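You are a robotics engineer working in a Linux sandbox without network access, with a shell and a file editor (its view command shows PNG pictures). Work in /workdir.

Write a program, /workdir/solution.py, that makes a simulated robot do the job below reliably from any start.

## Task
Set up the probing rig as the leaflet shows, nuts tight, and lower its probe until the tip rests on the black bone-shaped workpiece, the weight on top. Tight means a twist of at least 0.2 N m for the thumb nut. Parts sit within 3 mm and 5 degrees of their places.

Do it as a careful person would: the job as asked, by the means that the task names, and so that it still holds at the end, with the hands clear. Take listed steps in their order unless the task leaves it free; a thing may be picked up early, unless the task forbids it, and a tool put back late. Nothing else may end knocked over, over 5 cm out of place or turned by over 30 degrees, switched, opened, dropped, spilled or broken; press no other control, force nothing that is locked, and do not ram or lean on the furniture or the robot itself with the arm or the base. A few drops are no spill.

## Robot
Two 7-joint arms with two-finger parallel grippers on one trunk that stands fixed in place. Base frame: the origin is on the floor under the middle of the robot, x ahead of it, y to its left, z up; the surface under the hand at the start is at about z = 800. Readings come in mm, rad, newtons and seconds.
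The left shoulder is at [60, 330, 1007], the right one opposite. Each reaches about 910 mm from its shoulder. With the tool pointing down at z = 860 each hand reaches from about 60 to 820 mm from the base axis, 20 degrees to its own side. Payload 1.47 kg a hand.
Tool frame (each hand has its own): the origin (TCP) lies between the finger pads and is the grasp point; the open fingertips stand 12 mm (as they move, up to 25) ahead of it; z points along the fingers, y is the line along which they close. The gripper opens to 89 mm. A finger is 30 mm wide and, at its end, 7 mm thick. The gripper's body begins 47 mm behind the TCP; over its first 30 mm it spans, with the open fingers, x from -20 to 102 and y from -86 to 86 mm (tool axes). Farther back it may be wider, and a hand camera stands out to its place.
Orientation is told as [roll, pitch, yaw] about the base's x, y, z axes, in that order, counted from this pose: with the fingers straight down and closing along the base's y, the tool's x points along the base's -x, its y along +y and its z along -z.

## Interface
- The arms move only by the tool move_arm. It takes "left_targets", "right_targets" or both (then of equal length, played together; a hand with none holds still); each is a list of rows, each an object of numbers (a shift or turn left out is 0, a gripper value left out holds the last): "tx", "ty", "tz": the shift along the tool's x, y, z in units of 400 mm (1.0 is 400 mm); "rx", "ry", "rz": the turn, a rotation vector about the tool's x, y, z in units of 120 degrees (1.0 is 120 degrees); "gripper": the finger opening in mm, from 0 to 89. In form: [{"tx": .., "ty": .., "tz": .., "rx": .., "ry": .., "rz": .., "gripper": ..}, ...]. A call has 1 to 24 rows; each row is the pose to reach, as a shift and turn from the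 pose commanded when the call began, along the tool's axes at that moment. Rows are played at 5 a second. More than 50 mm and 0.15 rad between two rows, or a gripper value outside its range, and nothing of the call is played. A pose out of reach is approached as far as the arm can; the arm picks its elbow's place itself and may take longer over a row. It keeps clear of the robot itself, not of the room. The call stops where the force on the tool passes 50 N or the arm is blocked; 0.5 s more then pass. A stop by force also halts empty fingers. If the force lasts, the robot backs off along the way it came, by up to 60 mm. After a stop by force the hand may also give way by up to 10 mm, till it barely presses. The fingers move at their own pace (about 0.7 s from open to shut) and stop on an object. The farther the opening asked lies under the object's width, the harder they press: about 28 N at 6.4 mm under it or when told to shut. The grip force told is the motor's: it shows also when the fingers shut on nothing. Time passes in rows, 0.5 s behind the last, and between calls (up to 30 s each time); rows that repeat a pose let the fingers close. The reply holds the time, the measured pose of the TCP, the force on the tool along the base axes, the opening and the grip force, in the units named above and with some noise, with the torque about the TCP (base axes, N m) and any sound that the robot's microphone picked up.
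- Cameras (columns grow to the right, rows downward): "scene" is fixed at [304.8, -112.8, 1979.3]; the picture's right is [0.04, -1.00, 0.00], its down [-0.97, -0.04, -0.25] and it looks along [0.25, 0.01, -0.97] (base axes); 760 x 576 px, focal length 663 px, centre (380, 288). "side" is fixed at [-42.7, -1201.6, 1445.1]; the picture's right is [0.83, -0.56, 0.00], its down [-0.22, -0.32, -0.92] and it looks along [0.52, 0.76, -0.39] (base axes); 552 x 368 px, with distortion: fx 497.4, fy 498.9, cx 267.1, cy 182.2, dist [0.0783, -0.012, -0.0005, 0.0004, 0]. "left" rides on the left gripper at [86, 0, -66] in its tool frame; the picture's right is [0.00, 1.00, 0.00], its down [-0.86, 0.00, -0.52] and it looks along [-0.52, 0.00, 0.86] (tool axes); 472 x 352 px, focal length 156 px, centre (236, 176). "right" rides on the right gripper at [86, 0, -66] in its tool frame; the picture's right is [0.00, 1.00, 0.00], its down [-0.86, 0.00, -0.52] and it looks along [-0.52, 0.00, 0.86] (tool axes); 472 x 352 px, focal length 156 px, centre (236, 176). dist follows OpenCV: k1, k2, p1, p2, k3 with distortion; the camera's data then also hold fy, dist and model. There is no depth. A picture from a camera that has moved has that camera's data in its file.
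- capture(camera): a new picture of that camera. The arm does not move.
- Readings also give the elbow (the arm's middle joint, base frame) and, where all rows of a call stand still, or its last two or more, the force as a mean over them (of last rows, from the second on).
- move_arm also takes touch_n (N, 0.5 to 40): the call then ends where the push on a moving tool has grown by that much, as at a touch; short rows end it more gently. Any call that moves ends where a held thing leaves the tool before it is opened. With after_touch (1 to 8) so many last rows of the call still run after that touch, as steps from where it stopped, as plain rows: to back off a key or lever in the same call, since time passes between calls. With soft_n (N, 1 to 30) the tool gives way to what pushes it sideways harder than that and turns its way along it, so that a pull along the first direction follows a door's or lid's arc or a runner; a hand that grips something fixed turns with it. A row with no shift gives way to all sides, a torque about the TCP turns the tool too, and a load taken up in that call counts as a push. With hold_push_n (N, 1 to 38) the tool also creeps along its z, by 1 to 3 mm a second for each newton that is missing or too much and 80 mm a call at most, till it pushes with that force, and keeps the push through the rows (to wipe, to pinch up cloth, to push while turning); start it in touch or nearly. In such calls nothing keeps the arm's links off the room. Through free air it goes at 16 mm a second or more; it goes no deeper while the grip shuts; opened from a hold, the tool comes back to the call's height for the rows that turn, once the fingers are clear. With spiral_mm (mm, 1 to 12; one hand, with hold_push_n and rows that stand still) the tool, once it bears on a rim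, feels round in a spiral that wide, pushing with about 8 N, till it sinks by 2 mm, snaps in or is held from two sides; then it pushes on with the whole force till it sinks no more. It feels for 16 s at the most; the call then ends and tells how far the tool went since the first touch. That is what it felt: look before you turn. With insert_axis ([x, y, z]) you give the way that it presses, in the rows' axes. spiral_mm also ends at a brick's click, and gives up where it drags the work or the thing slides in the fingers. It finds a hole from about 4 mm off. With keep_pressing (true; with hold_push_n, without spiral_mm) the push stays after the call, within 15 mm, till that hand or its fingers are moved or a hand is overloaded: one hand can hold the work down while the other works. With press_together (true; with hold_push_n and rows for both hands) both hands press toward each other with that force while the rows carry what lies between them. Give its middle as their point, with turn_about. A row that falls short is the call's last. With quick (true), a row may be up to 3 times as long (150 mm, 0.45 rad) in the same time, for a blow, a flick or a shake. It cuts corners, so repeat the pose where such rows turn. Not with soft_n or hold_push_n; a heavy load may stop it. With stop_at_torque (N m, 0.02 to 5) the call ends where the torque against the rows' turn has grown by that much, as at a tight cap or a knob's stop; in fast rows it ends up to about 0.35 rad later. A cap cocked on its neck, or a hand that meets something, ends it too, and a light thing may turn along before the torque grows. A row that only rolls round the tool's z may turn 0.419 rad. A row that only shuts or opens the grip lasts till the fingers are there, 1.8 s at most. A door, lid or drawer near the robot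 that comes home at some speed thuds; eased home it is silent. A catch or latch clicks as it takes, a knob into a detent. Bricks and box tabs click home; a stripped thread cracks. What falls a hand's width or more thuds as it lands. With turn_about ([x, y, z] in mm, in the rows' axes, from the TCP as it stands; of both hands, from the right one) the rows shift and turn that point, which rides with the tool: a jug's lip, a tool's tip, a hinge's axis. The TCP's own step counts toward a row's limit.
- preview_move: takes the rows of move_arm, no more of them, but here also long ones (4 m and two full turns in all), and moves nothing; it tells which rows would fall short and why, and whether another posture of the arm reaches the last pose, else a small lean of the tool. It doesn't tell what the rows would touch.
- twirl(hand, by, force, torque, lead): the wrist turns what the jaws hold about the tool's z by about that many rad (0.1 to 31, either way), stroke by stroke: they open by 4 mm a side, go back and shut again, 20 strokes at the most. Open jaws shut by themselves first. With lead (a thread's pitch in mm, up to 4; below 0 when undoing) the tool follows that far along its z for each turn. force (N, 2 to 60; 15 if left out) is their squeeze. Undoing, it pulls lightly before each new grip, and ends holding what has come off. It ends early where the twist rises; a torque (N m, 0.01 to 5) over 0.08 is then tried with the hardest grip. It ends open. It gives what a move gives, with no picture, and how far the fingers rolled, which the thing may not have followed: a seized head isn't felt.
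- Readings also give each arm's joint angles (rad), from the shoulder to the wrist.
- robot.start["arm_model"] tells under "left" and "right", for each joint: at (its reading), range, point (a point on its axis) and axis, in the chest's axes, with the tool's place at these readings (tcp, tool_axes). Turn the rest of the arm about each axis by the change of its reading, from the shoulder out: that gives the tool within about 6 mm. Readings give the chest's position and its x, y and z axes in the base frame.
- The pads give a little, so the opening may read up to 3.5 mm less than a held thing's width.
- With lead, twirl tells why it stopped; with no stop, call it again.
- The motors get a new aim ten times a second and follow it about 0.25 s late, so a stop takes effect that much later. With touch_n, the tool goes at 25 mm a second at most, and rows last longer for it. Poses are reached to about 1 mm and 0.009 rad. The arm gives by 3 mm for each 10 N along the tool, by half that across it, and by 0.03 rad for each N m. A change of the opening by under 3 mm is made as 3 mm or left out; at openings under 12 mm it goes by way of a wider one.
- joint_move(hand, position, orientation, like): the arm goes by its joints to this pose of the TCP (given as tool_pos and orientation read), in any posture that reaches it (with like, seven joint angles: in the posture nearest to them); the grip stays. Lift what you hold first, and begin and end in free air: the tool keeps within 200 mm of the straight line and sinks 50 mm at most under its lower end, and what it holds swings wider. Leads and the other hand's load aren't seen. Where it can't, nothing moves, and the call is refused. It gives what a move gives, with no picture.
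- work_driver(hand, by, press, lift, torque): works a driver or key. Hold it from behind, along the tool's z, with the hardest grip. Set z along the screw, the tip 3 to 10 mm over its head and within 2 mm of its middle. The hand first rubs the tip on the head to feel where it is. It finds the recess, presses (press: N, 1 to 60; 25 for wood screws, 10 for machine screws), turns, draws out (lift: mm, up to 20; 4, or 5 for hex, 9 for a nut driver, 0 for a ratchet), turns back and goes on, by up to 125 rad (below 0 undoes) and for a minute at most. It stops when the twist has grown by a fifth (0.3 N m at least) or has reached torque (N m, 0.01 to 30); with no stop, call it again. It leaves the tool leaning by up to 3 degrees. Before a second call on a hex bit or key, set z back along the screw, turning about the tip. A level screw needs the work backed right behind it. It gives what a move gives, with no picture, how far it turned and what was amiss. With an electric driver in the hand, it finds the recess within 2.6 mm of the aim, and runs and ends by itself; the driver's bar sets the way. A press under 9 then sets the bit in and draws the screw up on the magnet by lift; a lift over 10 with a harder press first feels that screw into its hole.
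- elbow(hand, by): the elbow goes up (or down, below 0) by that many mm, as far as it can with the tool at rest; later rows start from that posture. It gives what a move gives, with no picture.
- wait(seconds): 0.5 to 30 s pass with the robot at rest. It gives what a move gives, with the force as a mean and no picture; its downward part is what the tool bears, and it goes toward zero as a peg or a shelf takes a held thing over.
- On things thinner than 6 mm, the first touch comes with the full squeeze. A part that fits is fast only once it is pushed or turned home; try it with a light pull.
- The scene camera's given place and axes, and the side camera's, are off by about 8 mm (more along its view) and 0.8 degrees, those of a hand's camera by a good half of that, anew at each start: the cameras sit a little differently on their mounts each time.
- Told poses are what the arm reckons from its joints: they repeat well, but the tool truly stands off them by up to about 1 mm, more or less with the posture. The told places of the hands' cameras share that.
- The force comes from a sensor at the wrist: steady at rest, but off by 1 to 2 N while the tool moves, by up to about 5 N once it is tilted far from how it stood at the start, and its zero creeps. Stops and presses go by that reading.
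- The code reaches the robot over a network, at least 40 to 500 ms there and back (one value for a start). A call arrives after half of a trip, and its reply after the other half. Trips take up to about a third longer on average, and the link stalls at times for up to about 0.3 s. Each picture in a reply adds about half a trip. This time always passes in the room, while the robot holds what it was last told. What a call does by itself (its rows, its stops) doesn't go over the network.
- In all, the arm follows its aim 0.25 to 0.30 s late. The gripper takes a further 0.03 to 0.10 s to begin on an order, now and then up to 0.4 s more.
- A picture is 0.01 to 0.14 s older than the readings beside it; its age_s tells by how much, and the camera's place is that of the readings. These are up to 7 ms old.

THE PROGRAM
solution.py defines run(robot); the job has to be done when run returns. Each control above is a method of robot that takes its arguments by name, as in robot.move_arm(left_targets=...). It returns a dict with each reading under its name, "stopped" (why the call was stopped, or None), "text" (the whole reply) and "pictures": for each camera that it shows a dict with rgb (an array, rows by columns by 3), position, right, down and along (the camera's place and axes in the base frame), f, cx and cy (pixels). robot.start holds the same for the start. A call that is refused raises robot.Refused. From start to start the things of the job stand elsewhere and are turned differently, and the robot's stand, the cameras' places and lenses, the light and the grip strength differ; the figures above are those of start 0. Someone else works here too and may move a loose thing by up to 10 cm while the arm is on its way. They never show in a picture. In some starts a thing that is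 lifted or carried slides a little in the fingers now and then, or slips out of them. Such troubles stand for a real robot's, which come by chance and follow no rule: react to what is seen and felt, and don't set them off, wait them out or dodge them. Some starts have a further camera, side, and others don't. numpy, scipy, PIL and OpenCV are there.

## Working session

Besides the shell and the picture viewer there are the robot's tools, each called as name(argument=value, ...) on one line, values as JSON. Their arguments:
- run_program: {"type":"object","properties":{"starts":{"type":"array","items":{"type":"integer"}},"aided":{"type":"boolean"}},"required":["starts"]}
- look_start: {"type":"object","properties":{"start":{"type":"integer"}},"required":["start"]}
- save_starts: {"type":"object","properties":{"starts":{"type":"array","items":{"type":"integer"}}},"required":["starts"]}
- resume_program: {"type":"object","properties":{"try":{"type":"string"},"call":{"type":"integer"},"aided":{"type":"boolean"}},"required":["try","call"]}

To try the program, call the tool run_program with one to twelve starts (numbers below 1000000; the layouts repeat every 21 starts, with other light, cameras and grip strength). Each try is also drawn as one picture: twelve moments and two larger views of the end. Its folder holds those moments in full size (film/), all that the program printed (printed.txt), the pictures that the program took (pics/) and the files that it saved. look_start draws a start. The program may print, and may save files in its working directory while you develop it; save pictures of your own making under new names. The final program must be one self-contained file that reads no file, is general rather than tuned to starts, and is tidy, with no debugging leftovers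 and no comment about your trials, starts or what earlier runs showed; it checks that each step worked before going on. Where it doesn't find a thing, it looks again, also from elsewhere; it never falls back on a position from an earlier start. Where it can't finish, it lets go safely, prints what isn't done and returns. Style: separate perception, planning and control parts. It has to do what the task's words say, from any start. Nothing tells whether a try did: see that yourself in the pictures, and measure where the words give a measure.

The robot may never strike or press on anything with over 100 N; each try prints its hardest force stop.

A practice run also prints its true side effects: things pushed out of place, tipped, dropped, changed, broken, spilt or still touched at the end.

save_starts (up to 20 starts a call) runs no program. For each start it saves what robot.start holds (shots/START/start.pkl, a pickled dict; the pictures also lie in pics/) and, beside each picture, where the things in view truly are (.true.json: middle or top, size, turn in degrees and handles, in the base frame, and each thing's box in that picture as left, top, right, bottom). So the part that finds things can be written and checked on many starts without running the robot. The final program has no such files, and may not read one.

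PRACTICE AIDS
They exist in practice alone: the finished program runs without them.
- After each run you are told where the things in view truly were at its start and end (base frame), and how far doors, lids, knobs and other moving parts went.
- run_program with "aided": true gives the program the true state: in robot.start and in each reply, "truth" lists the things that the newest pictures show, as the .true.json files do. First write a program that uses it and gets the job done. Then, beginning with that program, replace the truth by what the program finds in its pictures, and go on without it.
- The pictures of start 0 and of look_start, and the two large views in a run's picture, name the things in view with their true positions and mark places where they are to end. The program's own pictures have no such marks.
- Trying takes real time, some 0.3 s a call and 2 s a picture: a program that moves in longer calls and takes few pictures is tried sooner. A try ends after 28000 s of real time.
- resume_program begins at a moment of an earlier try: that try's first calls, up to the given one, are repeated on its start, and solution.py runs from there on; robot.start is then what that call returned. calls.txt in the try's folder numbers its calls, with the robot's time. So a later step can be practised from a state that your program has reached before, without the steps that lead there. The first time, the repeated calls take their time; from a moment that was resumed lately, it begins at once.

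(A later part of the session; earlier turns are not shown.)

run_program(starts=[211,212,213,214,215,216,217,218,219,220,230])

```text
start 211: the program ran to its end; ended at 1837 s after 1178 calls; force stops 0; side effects: none; picture: runs/048_start211/film.png
truly, at the start (base frame, mm): probing base middle [560.0, 65.0, 858.0], turned -90.0 degrees; locating dowel middle [490.0, 475.0, 827.0], turned -90.0 degrees; locating dowel middle [473.0, 367.0, 827.0], turned 26.0 degrees; locating dowel middle [521.0, 502.0, 827.0], turned -16.0 degrees; locating dowel middle [566.0, 339.0, 827.0], turned -117.0 degrees; locating dowel middle [434.0, 301.0, 806.0], turned 90.0 degrees; bone-shaped workpiece middle [668.0, 462.0, 819.0], turned -121.0 degrees; bowed workpiece middle [628.0, 285.0, 819.0], turned -90.0 degrees; round workpiece middle [561.0, 428.0, 819.0], turned 163.0 degrees; datum ball middle [485.0, 519.0, 828.0], turned 108.0 degrees; bridge column middle [403.0, -319.0, 811.0], turned 92.0 degrees; bridge column middle [588.0, -366.0, 842.0], turned -37.0 degrees; probe bridge middle [635.0, -235.0, 822.0], turned -90.0 degrees; guide bush middle [576.0, -130.0, 818.0], turned -98.0 degrees; plunger probe middle [516.0, -120.0, 830.0], turned 154.0 degrees; probe weight middle [525.0, -388.0, 811.0], turned 47.0 degrees
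truly, at the end (base frame, mm): probing base middle [560.0, 65.0, 858.0], turned -90.0 degrees; locating dowel middle [508.0, 97.0, 827.0], turned -135.0 degrees; locating dowel middle [508.0, 157.0, 827.0], turned 3.0 degrees; locating dowel middle [600.0, 25.0, 827.0], turned 45.0 degrees; locating dowel middle [600.0, 105.0, 827.0], turned -177.0 degrees; locating dowel middle [515.0, 33.0, 827.0], turned -84.0 degrees; bone-shaped workpiece middle [600.0, 68.0, 831.0], turned -90.0 degrees; bowed workpiece middle [516.0, 126.0, 831.0], turned -90.0 degrees; round workpiece middle [516.0, 32.0, 831.0], turned 88.0 degrees; datum ball middle [515.0, -33.0, 835.0], turned 34.0 degrees; bridge column middle [601.0, -35.0, 854.0], turned 41.0 degrees; bridge column middle [600.0, 165.0, 854.0], turned 7.0 degrees; probe bridge middle [600.0, 65.0, 896.0], turned -90.0 degrees; guide bush middle [600.0, 65.0, 904.0], turned 176.0 degrees; plunger probe middle [600.0, 64.0, 917.0], turned -163.0 degrees; probe weight middle [601.0, 63.0, 981.0], turned 144.0 degrees
Trying again: the column slipped
Trying again: the column is not where it was
The rig is set up.

start 212: the program ran to its end; ended at 1976 s after 1184 calls; force stops 0; side effects: none; picture: runs/048_start212/film.png
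truly, at the start (base frame, mm): probing base middle [595.0, -60.0, 858.0], turned -14.0 degrees; locating dowel middle [732.0, 211.0, 827.0], turned -163.0 degrees; locating dowel middle [732.0, 277.0, 827.0], turned -46.0 degrees; locating dowel middle [568.0, 245.0, 827.0], turned -73.0 degrees; locating dowel middle [541.0, 301.0, 821.0], turned -41.0 degrees; locating dowel middle [682.0, 285.0, 827.0], turned -65.0 degrees; bone-shaped workpiece middle [670.0, 394.0, 819.0], turned -180.0 degrees; bowed workpiece middle [723.0, 122.0, 819.0], turned 142.0 degrees; round workpiece middle [615.0, 187.0, 819.0], turned -3.0 degrees; datum ball middle [631.0, 320.0, 834.0], turned 77.0 degrees; bridge column middle [658.0, -286.0, 842.0], turned 51.0 degrees; bridge column middle [572.0, -376.0, 842.0], turned -156.0 degrees; probe bridge middle [735.0, -335.0, 822.0], turned -90.0 degrees; guide bush middle [569.0, -286.0, 818.0], turned 159.0 degrees; plunger probe middle [616.0, -215.0, 827.0], turned -103.0 degrees; probe weight middle [564.0, -468.0, 813.0], turned -22.0 degrees
truly, at the end (base frame, mm): probing base middle [575.0, -72.0, 858.0], turned -19.0 degrees; locating dowel middle [626.0, -47.0, 827.0], turned -49.0 degrees; locating dowel middle [471.0, -91.0, 827.0], turned -96.0 degrees; locating dowel middle [591.0, -125.0, 827.0], turned -107.0 degrees; locating dowel middle [550.0, -21.0, 827.0], turned -67.0 degrees; locating dowel middle [528.0, -111.0, 827.0], turned -115.0 degrees; bone-shaped workpiece middle [585.0, -33.0, 831.0], turned -19.0 degrees; bowed workpiece middle [502.0, -94.0, 831.0], turned -19.0 degrees; round workpiece middle [591.0, -125.0, 831.0], turned 6.0 degrees; datum ball middle [653.0, -146.0, 835.0], turned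 59.0 degrees; bridge column middle [682.0, -67.0, 854.0], turned 67.0 degrees; bridge column middle [493.0, -1.0, 854.0], turned -95.0 degrees; probe bridge middle [587.0, -34.0, 896.0], turned -19.0 degrees; guide bush middle [587.0, -34.0, 904.0], turned -73.0 degrees; plunger probe middle [587.0, -35.0, 917.0], turned 103.0 degrees; probe weight middle [588.0, -36.0, 981.0], turned 6.0 degrees
Trying again: the guide bush is not where it was
The rig is set up.

start 213: the program ran to its end; ended at 1506 s after 958 calls; force stops 0; side effects: none; picture: runs/048_start213/film.png
truly, at the start (base frame, mm): probing base middle [549.0, 13.0, 858.0], turned 7.0 degrees; locating dowel middle [707.0, 318.0, 827.0], turned -42.0 degrees; locating dowel middle [674.0, 318.0, 827.0], turned -72.0 degrees; locating dowel middle [563.0, 365.0, 827.0], turned -73.0 degrees; locating dowel middle [645.0, 379.0, 827.0], turned 11.0 degrees; locating dowel middle [576.0, 317.0, 827.0], turned -88.0 degrees; bone-shaped workpiece middle [642.0, 465.0, 818.0], turned -168.0 degrees; bowed workpiece middle [631.0, 216.0, 819.0], turned 67.0 degrees; round workpiece middle [713.0, 368.0, 819.0], turned -92.0 degrees; datum ball middle [717.0, 193.0, 834.0], turned 51.0 degrees; bridge column middle [545.0, -219.0, 842.0], turned 25.0 degrees; bridge column middle [714.0, -131.0, 836.0], turned -25.0 degrees; probe bridge middle [685.0, -285.0, 822.0], turned -90.0 degrees; guide bush middle [625.0, -374.0, 818.0], turned -93.0 degrees; plunger probe middle [609.0, -216.0, 879.0], turned -90.0 degrees; probe weight middle [498.0, -410.0, 812.0], turned 114.0 degrees
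truly, at the end (base frame, mm): probing base middle [549.0, 13.0, 858.0], turned 7.0 degrees; locating dowel middle [505.0, 47.0, 827.0], turned -75.0 degrees; locating dowel middle [464.0, -50.0, 827.0], turned -117.0 degrees; locating dowel middle [587.0, -28.0, 827.0], turned -103.0 degrees; locating dowel middle [584.0, 57.0, 827.0], turned -125.0 degrees; locating dowel middle [524.0, -43.0, 827.0], turned -132.0 degrees; bone-shaped workpiece middle [541.0, 52.0, 831.0], turned 7.0 degrees; bowed workpiece middle [494.0, -39.0, 831.0], turned 6.0 degrees; round workpiece middle [587.0, -28.0, 831.0], turned -121.0 degrees; datum ball middle [652.0, -20.0, 835.0], turned 82.0 degrees; bridge column middle [643.0, 66.0, 854.0], turned 41.0 degrees; bridge column middle [445.0, 40.0, 854.0], turned 6.0 degrees; probe bridge middle [544.0, 53.0, 896.0], turned 7.0 degrees; guide bush middle [544.0, 52.0, 904.0], turned 158.0 degrees; plunger probe middle [544.0, 52.0, 917.0], turned -85.0 degrees; probe weight middle [545.0, 51.0, 981.0], turned 122.0 degrees
The rig is set up.

start 214: the program ran to its end; ended at 2412 s after 1347 calls; force stops 0; side effects: none; picture: runs/048_start214/film.png
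truly, at the start (base frame, mm): probing base middle [483.0, 132.0, 858.0], turned -9.0 degrees; locating dowel middle [457.0, 488.0, 827.0], turned 34.0 degrees; locating dowel middle [671.0, 318.0, 821.0], turned 107.0 degrees; locating dowel middle [444.0, 368.0, 821.0], turned 17.0 degrees; locating dowel middle [433.0, 267.0, 806.0], turned 109.0 degrees; locating dowel middle [540.0, 491.0, 827.0], turned 79.0 degrees; bone-shaped workpiece middle [650.0, 517.0, 819.0], turned 93.0 degrees; bowed workpiece middle [546.0, 307.0, 819.0], turned 91.0 degrees; round workpiece middle [544.0, 394.0, 819.0], turned 174.0 degrees; datum ball middle [443.0, 530.0, 828.0], turned 8.0 degrees; bridge column middle [539.0, -251.0, 817.0], turned -144.0 degrees; bridge column middle [541.0, -369.0, 811.0], turned -5.0 degrees; probe bridge middle [635.0, -185.0, 822.0], turned -90.0 degrees; guide bush middle [578.0, -33.0, 813.0], turned 101.0 degrees; plunger probe middle [533.0, -173.0, 824.0], turned -35.0 degrees; probe weight middle [464.0, -303.0, 813.0], turned -114.0 degrees
truly, at the end (base frame, mm): probing base middle [483.0, 132.0, 858.0], turned -9.0 degrees; locating dowel middle [528.0, 166.0, 827.0], turned -147.0 degrees; locating dowel middle [443.0, 85.0, 827.0], turned 47.0 degrees; locating dowel middle [449.0, 178.0, 827.0], turned 2.0 degrees; locating dowel middle [508.0, 83.0, 827.0], turned 155.0 degrees; locating dowel middle [384.0, 94.0, 827.0], turned 33.0 degrees; bone-shaped workpiece middle [485.0, 172.0, 831.0], turned -9.0 degrees; bowed workpiece middle [415.0, 97.0, 831.0], turned -8.0 degrees; round workpiece middle [508.0, 82.0, 831.0], turned 85.0 degrees; datum ball middle [573.0, 73.0, 835.0], turned -66.0 degrees; bridge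 column middle [588.0, 157.0, 854.0], turned -106.0 degrees; bridge column middle [390.0, 187.0, 854.0], turned -175.0 degrees; probe bridge middle [489.0, 172.0, 896.0], turned 171.0 degrees; guide bush middle [489.0, 172.0, 904.0], turned -39.0 degrees; plunger probe middle [489.0, 171.0, 917.0], turned 75.0 degrees; probe weight middle [490.0, 170.0, 981.0], turned -69.0 degrees
The rig is set up.

start 215: the program ran to its end; ended at 1662 s after 982 calls; force stops 0; side effects: none; picture: runs/048_start215/film.png
truly, at the start (base frame, mm): probing base middle [536.0, 73.0, 858.0], turned -90.0 degrees; locating dowel middle [463.0, 298.0, 827.0], turned -1.0 degrees; locating dowel middle [458.0, 330.0, 827.0], turned 27.0 degrees; locating dowel middle [516.0, 207.0, 818.0], turned 137.0 degrees; locating dowel middle [444.0, 452.0, 821.0], turned -81.0 degrees; locating dowel middle [515.0, 331.0, 827.0], turned 141.0 degrees; bone-shaped workpiece middle [630.0, 429.0, 819.0], turned -90.0 degrees; bowed workpiece middle [637.0, 278.0, 819.0], turned 110.0 degrees; round workpiece middle [567.0, 432.0, 819.0], turned 70.0 degrees; datum ball middle [476.0, 561.0, 811.0], turned -176.0 degrees; bridge column middle [422.0, -160.0, 811.0], turned -90.0 degrees; bridge column middle [536.0, -313.0, 842.0], turned 77.0 degrees; probe bridge middle [641.0, -280.0, 822.0], turned 81.0 degrees; guide bush middle [445.0, -297.0, 813.0], turned -179.0 degrees; plunger probe middle [549.0, -259.0, 827.0], turned 73.0 degrees; probe weight middle [440.0, -373.0, 810.0], turned 58.0 degrees
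truly, at the end (base frame, mm): probing base middle [536.0, 73.0, 858.0], turned -90.0 degrees; locating dowel middle [576.0, 32.0, 827.0], turned 119.0 degrees; locating dowel middle [485.0, 165.0, 827.0], turned -4.0 degrees; locating dowel middle [491.0, 41.0, 827.0], turned -115.0 degrees; locating dowel middle [577.0, 113.0, 827.0], turned -156.0 degrees; locating dowel middle [484.0, 105.0, 827.0], turned 112.0 degrees; bone-shaped workpiece middle [577.0, 76.0, 831.0], turned -90.0 degrees; bowed workpiece middle [492.0, 135.0, 831.0], turned -91.0 degrees; round workpiece middle [491.0, 41.0, 831.0], turned 11.0 degrees; datum ball middle [491.0, -25.0, 835.0], turned 141.0 degrees; bridge column middle [575.0, -27.0, 854.0], turned 52.0 degrees; bridge column middle [577.0, 173.0, 854.0], turned 123.0 degrees; probe bridge middle [576.0, 73.0, 896.0], turned 89.0 degrees; guide bush middle [576.0, 73.0, 903.0], turned 173.0 degrees; plunger probe middle [576.0, 73.0, 917.0], turned 148.0 degrees; probe weight middle [576.0, 73.0, 981.0], turned 25.0 degrees
Trying again: the weight is not where it was
The rig is set up.

start 216: the program ran to its end; ended at 2845 s after 1502 calls; force stops 0; side effects: none; picture: runs/048_start216/film.png
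truly, at the start (base frame, mm): probing base middle [660.0, -35.0, 858.0], turned -90.0 degrees; locating dowel middle [534.0, 186.0, 806.0], turned -96.0 degrees; locating dowel middle [641.0, 239.0, 827.0], turned 158.0 degrees; locating dowel middle [629.0, 274.0, 827.0], turned 46.0 degrees; locating dowel middle [775.0, 256.0, 821.0], turned -122.0 degrees; locating dowel middle [679.0, 217.0, 827.0], turned 35.0 degrees; bone-shaped workpiece middle [745.0, 353.0, 819.0], turned 151.0 degrees; bowed workpiece middle [728.0, 185.0, 819.0], turned -90.0 degrees; round workpiece middle [562.0, 135.0, 819.0], turned 115.0 degrees; datum ball middle [516.0, 384.0, 811.0], turned -87.0 degrees; bridge column middle [638.0, -356.0, 842.0], turned -128.0 degrees; bridge column middle [513.0, -394.0, 811.0], turned 90.0 degrees; probe bridge middle [735.0, -335.0, 822.0], turned -90.0 degrees; guide bush middle [684.0, -184.0, 813.0], turned -73.0 degrees; plunger probe middle [583.0, -298.0, 827.0], turned 138.0 degrees; probe weight middle [594.0, -485.0, 811.0], turned 10.0 degrees
truly, at the end (base frame, mm): probing base middle [652.0, -30.0, 858.0], turned -85.0 degrees; locating dowel middle [610.0, -65.0, 827.0], turned 142.0 degrees; locating dowel middle [695.0, -67.0, 827.0], turned 160.0 degrees; locating dowel middle [593.0, 57.0, 827.0], turned 20.0 degrees; locating dowel middle [598.0, -2.0, 827.0], turned -149.0 degrees; locating dowel middle [689.0, 13.0, 827.0], turned 102.0 degrees; bone-shaped workpiece middle [691.0, -23.0, 831.0], turned -85.0 degrees; bowed workpiece middle [603.0, 28.0, 831.0], turned -86.0 degrees; round workpiece middle [610.0, -65.0, 831.0], turned 103.0 degrees; datum ball middle [615.0, -131.0, 835.0], turned -143.0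 degrees; bridge column middle [683.0, 73.0, 854.0], turned -99.0 degrees; bridge column middle [700.0, -126.0, 854.0], turned 53.0 degrees; probe bridge middle [692.0, -26.0, 896.0], turned 94.0 degrees; guide bush middle [692.0, -27.0, 904.0], turned 113.0 degrees; plunger probe middle [693.0, -27.0, 917.0], turned 85.0 degrees; probe weight middle [694.0, -28.0, 981.0], turned 82.0 degrees
Trying again: the bowed workpiece is not where it was
The rig is set up.

start 217: the program ran to its end; ended at 2016 s after 1266 calls; force stops 0; side effects: none; picture: runs/048_start217/film.png
truly, at the start (base frame, mm): probing base middle [624.0, 58.0, 858.0], turned 177.0 degrees; locating dowel middle [734.0, 328.0, 827.0], turned 58.0 degrees; locating dowel middle [664.0, 494.0, 827.0], turned -5.0 degrees; locating dowel middle [598.0, 464.0, 821.0], turned -150.0 degrees; locating dowel middle [670.0, 409.0, 827.0], turned 143.0 degrees; locating dowel middle [606.0, 304.0, 827.0], turned 37.0 degrees; bone-shaped workpiece middle [830.0, 476.0, 817.0], turned 60.0 degrees; bowed workpiece middle [778.0, 285.0, 819.0], turned -90.0 degrees; round workpiece middle [705.0, 270.0, 819.0], turned -90.0 degrees; datum ball middle [638.0, 183.0, 811.0], turned 11.0 degrees; bridge column middle [660.0, -181.0, 842.0], turned 91.0 degrees; bridge column middle [734.0, -321.0, 842.0], turned -96.0 degrees; probe bridge middle [792.0, -303.0, 822.0], turned -90.0 degrees; guide bush middle [697.0, -221.0, 819.0], turned -89.0 degrees; plunger probe middle [711.0, -68.0, 821.0], turned 71.0 degrees; probe weight middle [729.0, -389.0, 811.0], turned 105.0 degrees
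truly, at the end (base frame, mm): probing base middle [583.0, 79.0, 858.0], turned 177.0 degrees; locating dowel middle [618.0, 129.0, 827.0], turned 60.0 degrees; locating dowel middle [677.0, 126.0, 827.0], turned -33.0 degrees; locating dowel middle [541.0, 41.0, 827.0], turned 170.0 degrees; locating dowel middle [553.0, 125.0, 827.0], turned 112.0 degrees; locating dowel middle [621.0, 37.0, 827.0], turned -113.0 degrees; bone-shaped workpiece middle [585.0, 38.0, 831.0], turned 177.0 degrees; bowed workpiece middle [647.0, 120.0, 831.0], turned 177.0 degrees; round workpiece middle [554.0, 125.0, 831.0], turned -118.0 degrees; datum ball middle [487.0, 129.0, 835.0], turned -94.0 degrees; bridge column middle [681.0, 33.0, 854.0], turned 105.0 degrees; bridge column middle [481.0, 45.0, 854.0], turned -51.0 degrees; probe bridge middle [580.0, 40.0, 896.0], turned 177.0 degrees; guide bush middle [581.0, 39.0, 904.0], turned -10.0 degrees; plunger probe middle [581.0, 39.0, 917.0], turned 125.0 degrees; probe weight middle [582.0, 37.0, 981.0], turned -164.0 degrees
The rig is set up.

start 218: the program ran to its end; ended at 1683 s after 1044 calls; force stops 0; side effects: none; picture: runs/048_start218/film.png
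truly, at the start (base frame, mm): probing base middle [459.0, -83.0, 858.0], turned -157.0 degrees; locating dowel middle [503.0, 393.0, 821.0], turned -68.0 degrees; locating dowel middle [460.0, 284.0, 827.0], turned 141.0 degrees; locating dowel middle [686.0, 250.0, 806.0], turned 90.0 degrees; locating dowel middle [463.0, 54.0, 806.0], turned 163.0 degrees; locating dowel middle [581.0, 206.0, 827.0], turned -145.0 degrees; bone-shaped workpiece middle [621.0, 325.0, 819.0], turned -24.0 degrees; bowed workpiece middle [625.0, 120.0, 819.0], turned -73.0 degrees; round workpiece middle [555.0, 120.0, 819.0], turned -90.0 degrees; datum ball middle [540.0, 189.0, 834.0], turned 27.0 degrees; bridge column middle [651.0, -579.0, 811.0], turned -180.0 degrees; bridge column middle [576.0, -392.0, 842.0], turned 26.0 degrees; probe bridge middle [635.0, -385.0, 822.0], turned -90.0 degrees; guide bush middle [456.0, -403.0, 818.0], turned -21.0 degrees; plunger probe middle [467.0, -335.0, 827.0], turned 97.0 degrees; probe weight middle [468.0, -488.0, 813.0], turned 135.0 degrees
truly, at the end (base frame, mm): probing base middle [459.0, -83.0, 858.0], turned -157.0 degrees; locating dowel middle [438.0, -136.0, 827.0], turned -83.0 degrees; locating dowel middle [511.0, -105.0, 827.0], turned 21.0 degrees; locating dowel middle [468.0, -23.0, 827.0], turned 86.0 degrees; locating dowel middle [412.0, -53.0, 827.0], turned 161.0 degrees; locating dowel middle [524.0, 0.0, 827.0], turned -159.0 degrees; bone-shaped workpiece middle [478.0, -119.0, 831.0], turned -157.0 degrees; bowed workpiece middle [500.0, -18.0, 831.0], turned -158.0 degrees; round workpiece middle [413.0, -53.0, 831.0], turned -105.0 degrees; datum ball middle [351.0, -79.0, 835.0], turned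 12.0 degrees; bridge column middle [382.0, -158.0, 854.0], turned 153.0 degrees; bridge column middle [566.0, -81.0, 854.0], turned 56.0 degrees; probe bridge middle [474.0, -120.0, 896.0], turned 23.0 degrees; guide bush middle [474.0, -119.0, 903.0], turned 172.0 degrees; plunger probe middle [475.0, -119.0, 917.0], turned -163.0 degrees; probe weight middle [475.0, -119.0, 981.0], turned 179.0 degrees
The rig is set up.

start 219: the program ran to its end; ended at 2337 s after 1275 calls; force stops 0; side effects: none; picture: runs/048_start219/film.png
truly, at the start (base frame, mm): probing base middle [660.0, 65.0, 858.0], turned -90.0 degrees; locating dowel middle [616.0, 332.0, 827.0], turned -100.0 degrees; locating dowel middle [644.0, 354.0, 827.0], turned -90.0 degrees; locating dowel middle [620.0, 519.0, 821.0], turned 16.0 degrees; locating dowel middle [772.0, 275.0, 821.0], turned 85.0 degrees; locating dowel middle [643.0, 474.0, 827.0], turned -123.0 degrees; bone-shaped workpiece middle [772.0, 456.0, 818.0], turned -92.0 degrees; bowed workpiece middle [728.0, 285.0, 819.0], turned -90.0 degrees; round workpiece middle [641.0, 229.0, 819.0], turned 13.0 degrees; datum ball middle [709.0, 518.0, 828.0], turned 90.0 degrees; bridge column middle [637.0, -235.0, 842.0], turned -2.0 degrees; bridge column middle [681.0, -329.0, 842.0], turned 40.0 degrees; probe bridge middle [731.0, -258.0, 822.0], turned 92.0 degrees; guide bush middle [630.0, -352.0, 818.0], turned -133.0 degrees; plunger probe middle [647.0, -117.0, 832.0], turned -139.0 degrees; probe weight middle [551.0, -384.0, 811.0], turned 152.0 degrees
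truly, at the end (base frame, mm): probing base middle [638.0, 56.0, 858.0], turned -101.0 degrees; locating dowel middle [588.0, 33.0, 827.0], turned -126.0 degrees; locating dowel middle [670.0, 9.0, 827.0], turned 2.0 degrees; locating dowel middle [593.0, 97.0, 827.0], turned -40.0 degrees; locating dowel middle [604.0, 156.0, 827.0], turned 59.0 degrees; locating dowel middle [685.0, 88.0, 827.0], turned 151.0 degrees; bone-shaped workpiece middle [678.0, 52.0, 831.0], turned -101.0 degrees; bowed workpiece middle [606.0, 125.0, 831.0], turned -101.0 degrees; round workpiece middle [588.0, 33.0, 831.0], turned 76.0 degrees; datum ball middle [575.0, -32.0, 835.0], turned -36.0 degrees; bridge column middle [658.0, -50.0, 854.0], turned 13.0 degrees; bridge column middle [697.0, 146.0, 854.0], turned 70.0 degrees; probe bridge middle [677.0, 49.0, 896.0], turned 79.0 degrees; guide bush middle [677.0, 48.0, 903.0], turned -1.0 degrees; plunger probe middle [677.0, 48.0, 917.0], turned 66.0 degrees; probe weight middle [677.0, 47.0, 981.0], turned -54.0 degrees
Trying again: the probe is not where it was
The rig is set up.

start 220: the program ran to its end; ended at 1808 s after 1073 calls; force stops 0; side effects: none; picture: runs/048_start220/film.png
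truly, at the start (base frame, mm): probing base middle [578.0, -23.0, 858.0], turned 180.0 degrees; locating dowel middle [724.0, 259.0, 821.0], turned -112.0 degrees; locating dowel middle [531.0, 403.0, 827.0], turned 3.0 degrees; locating dowel middle [508.0, 304.0, 827.0], turned -71.0 degrees; locating dowel middle [506.0, 131.0, 827.0], turned 155.0 degrees; locating dowel middle [484.0, 205.0, 806.0], turned -105.0 degrees; bone-shaped workpiece middle [617.0, 390.0, 819.0], turned -143.0 degrees; bowed workpiece middle [678.0, 185.0, 819.0], turned -90.0 degrees; round workpiece middle [582.0, 187.0, 819.0], turned 158.0 degrees; datum ball middle [597.0, 253.0, 834.0], turned 8.0 degrees; bridge column middle [493.0, -486.0, 836.0], turned 1.0 degrees; bridge column middle [446.0, -251.0, 811.0], turned -92.0 degrees; probe bridge middle [685.0, -335.0, 822.0], turned -90.0 degrees; guide bush middle [586.0, -209.0, 818.0], turned 29.0 degrees; plunger probe middle [598.0, -318.0, 827.0], turned 126.0 degrees; probe weight middle [511.0, -362.0, 813.0], turned -99.0 degrees
truly, at the end (base frame, mm): probing base middle [578.0, -23.0, 858.0], turned 180.0 degrees; locating dowel middle [671.0, 28.0, 827.0], turned -142.0 degrees; locating dowel middle [611.0, 28.0, 827.0], turned -42.0 degrees; locating dowel middle [618.0, -64.0, 827.0], turned 140.0 degrees; locating dowel middle [538.0, -63.0, 827.0], turned 141.0 degrees; locating dowel middle [547.0, 22.0, 827.0], turned -27.0 degrees; bone-shaped workpiece middle [582.0, -64.0, 831.0], turned 180.0 degrees; bowed workpiece middle [641.0, 21.0, 831.0], turned -180.0 degrees; round workpiece middle [547.0, 22.0, 831.0], turned -173.0 degrees; datum ball middle [481.0, 22.0, 835.0], turned -22.0 degrees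; bridge column middle [678.0, -63.0, 854.0], turned 46.0 degrees; bridge column middle [478.0, -62.0, 854.0], turned 92.0 degrees; probe bridge middle [578.0, -63.0, 896.0], turned 0.0 degrees; guide bush middle [578.0, -63.0, 904.0], turned -63.0 degrees; plunger probe middle [578.0, -63.0, 917.0], turned -47.0 degrees; probe weight middle [577.0, -64.0, 981.0], turned -68.0 degrees
The rig is set up.

start 230: the program ran to its end; ended at 2328 s after 1409 calls; force stops 1, the hardest at 50 N; side effects: none; picture: runs/048_start230/film.png
truly, at the start (base frame, mm): probing base middle [670.0, 26.0, 858.0], turned -87.0 degrees; locating dowel middle [541.0, 187.0, 821.0], turned 77.0 degrees; locating dowel middle [564.0, 325.0, 827.0], turned 156.0 degrees; locating dowel middle [632.0, 189.0, 827.0], turned -174.0 degrees; locating dowel middle [681.0, 308.0, 827.0], turned -156.0 degrees; locating dowel middle [617.0, 477.0, 806.0], turned -1.0 degrees; bone-shaped workpiece middle [730.0, 379.0, 819.0], turned -90.0 degrees; bowed workpiece middle [738.0, 224.0, 819.0], turned 103.0 degrees; round workpiece middle [657.0, 401.0, 819.0], turned 157.0 degrees; datum ball middle [549.0, 281.0, 828.0], turned -65.0 degrees; bridge column middle [698.0, -308.0, 842.0], turned 142.0 degrees; bridge column middle [611.0, -414.0, 842.0], turned 127.0 degrees; probe bridge middle [769.0, -373.0, 815.0], turned 88.0 degrees; guide bush middle [647.0, -277.0, 818.0], turned -69.0 degrees; plunger probe middle [659.0, -216.0, 879.0], turned -90.0 degrees; probe weight middle [545.0, -379.0, 811.0], turned -180.0 degrees
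truly, at the end (base frame, mm): probing base middle [657.0, 18.0, 858.0], turned -94.0 degrees; locating dowel middle [700.0, 55.0, 827.0], turned -45.0 degrees; locating dowel middle [694.0, -25.0, 827.0], turned 104.0 degrees; locating dowel middle [613.0, 114.0, 827.0], turned 148.0 degrees; locating dowel middle [608.0, 54.0, 827.0], turned 167.0 degrees; locating dowel middle [610.0, -10.0, 827.0], turned -177.0 degrees; bone-shaped workpiece middle [697.0, 20.0, 831.0], turned -94.0 degrees; bowed workpiece middle [618.0, 83.0, 831.0], turned -95.0 degrees; round workpiece middle [611.0, -10.0, 831.0], turned 149.0 degrees; datum ball middle [605.0, -76.0, 835.0], turned -102.0 degrees; bridge column middle [705.0, 115.0, 854.0], turned 81.0 degrees; bridge column middle [689.0, -85.0, 854.0], turned -173.0 degrees; probe bridge middle [697.0, 16.0, 896.0], turned -94.0 degrees; guide bush middle [697.0, 15.0, 904.0], turned -162.0 degrees; plunger probe middle [698.0, 15.0, 917.0], turned -108.0 degrees; probe weight middle [699.0, 14.0, 981.0], turned -154.0 degrees
Trying again: the dowel is not seen in its place
Trying again: the arm was stopped on its way
Trying again: the weight is not where it was
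Trying again: the hand met something on its way
Trying again: the hand met something on its way
Trying again: the hand met something on its way
Trying again: the hand met something on its way
Trying again: the weight slipped
The rig is set up.
```

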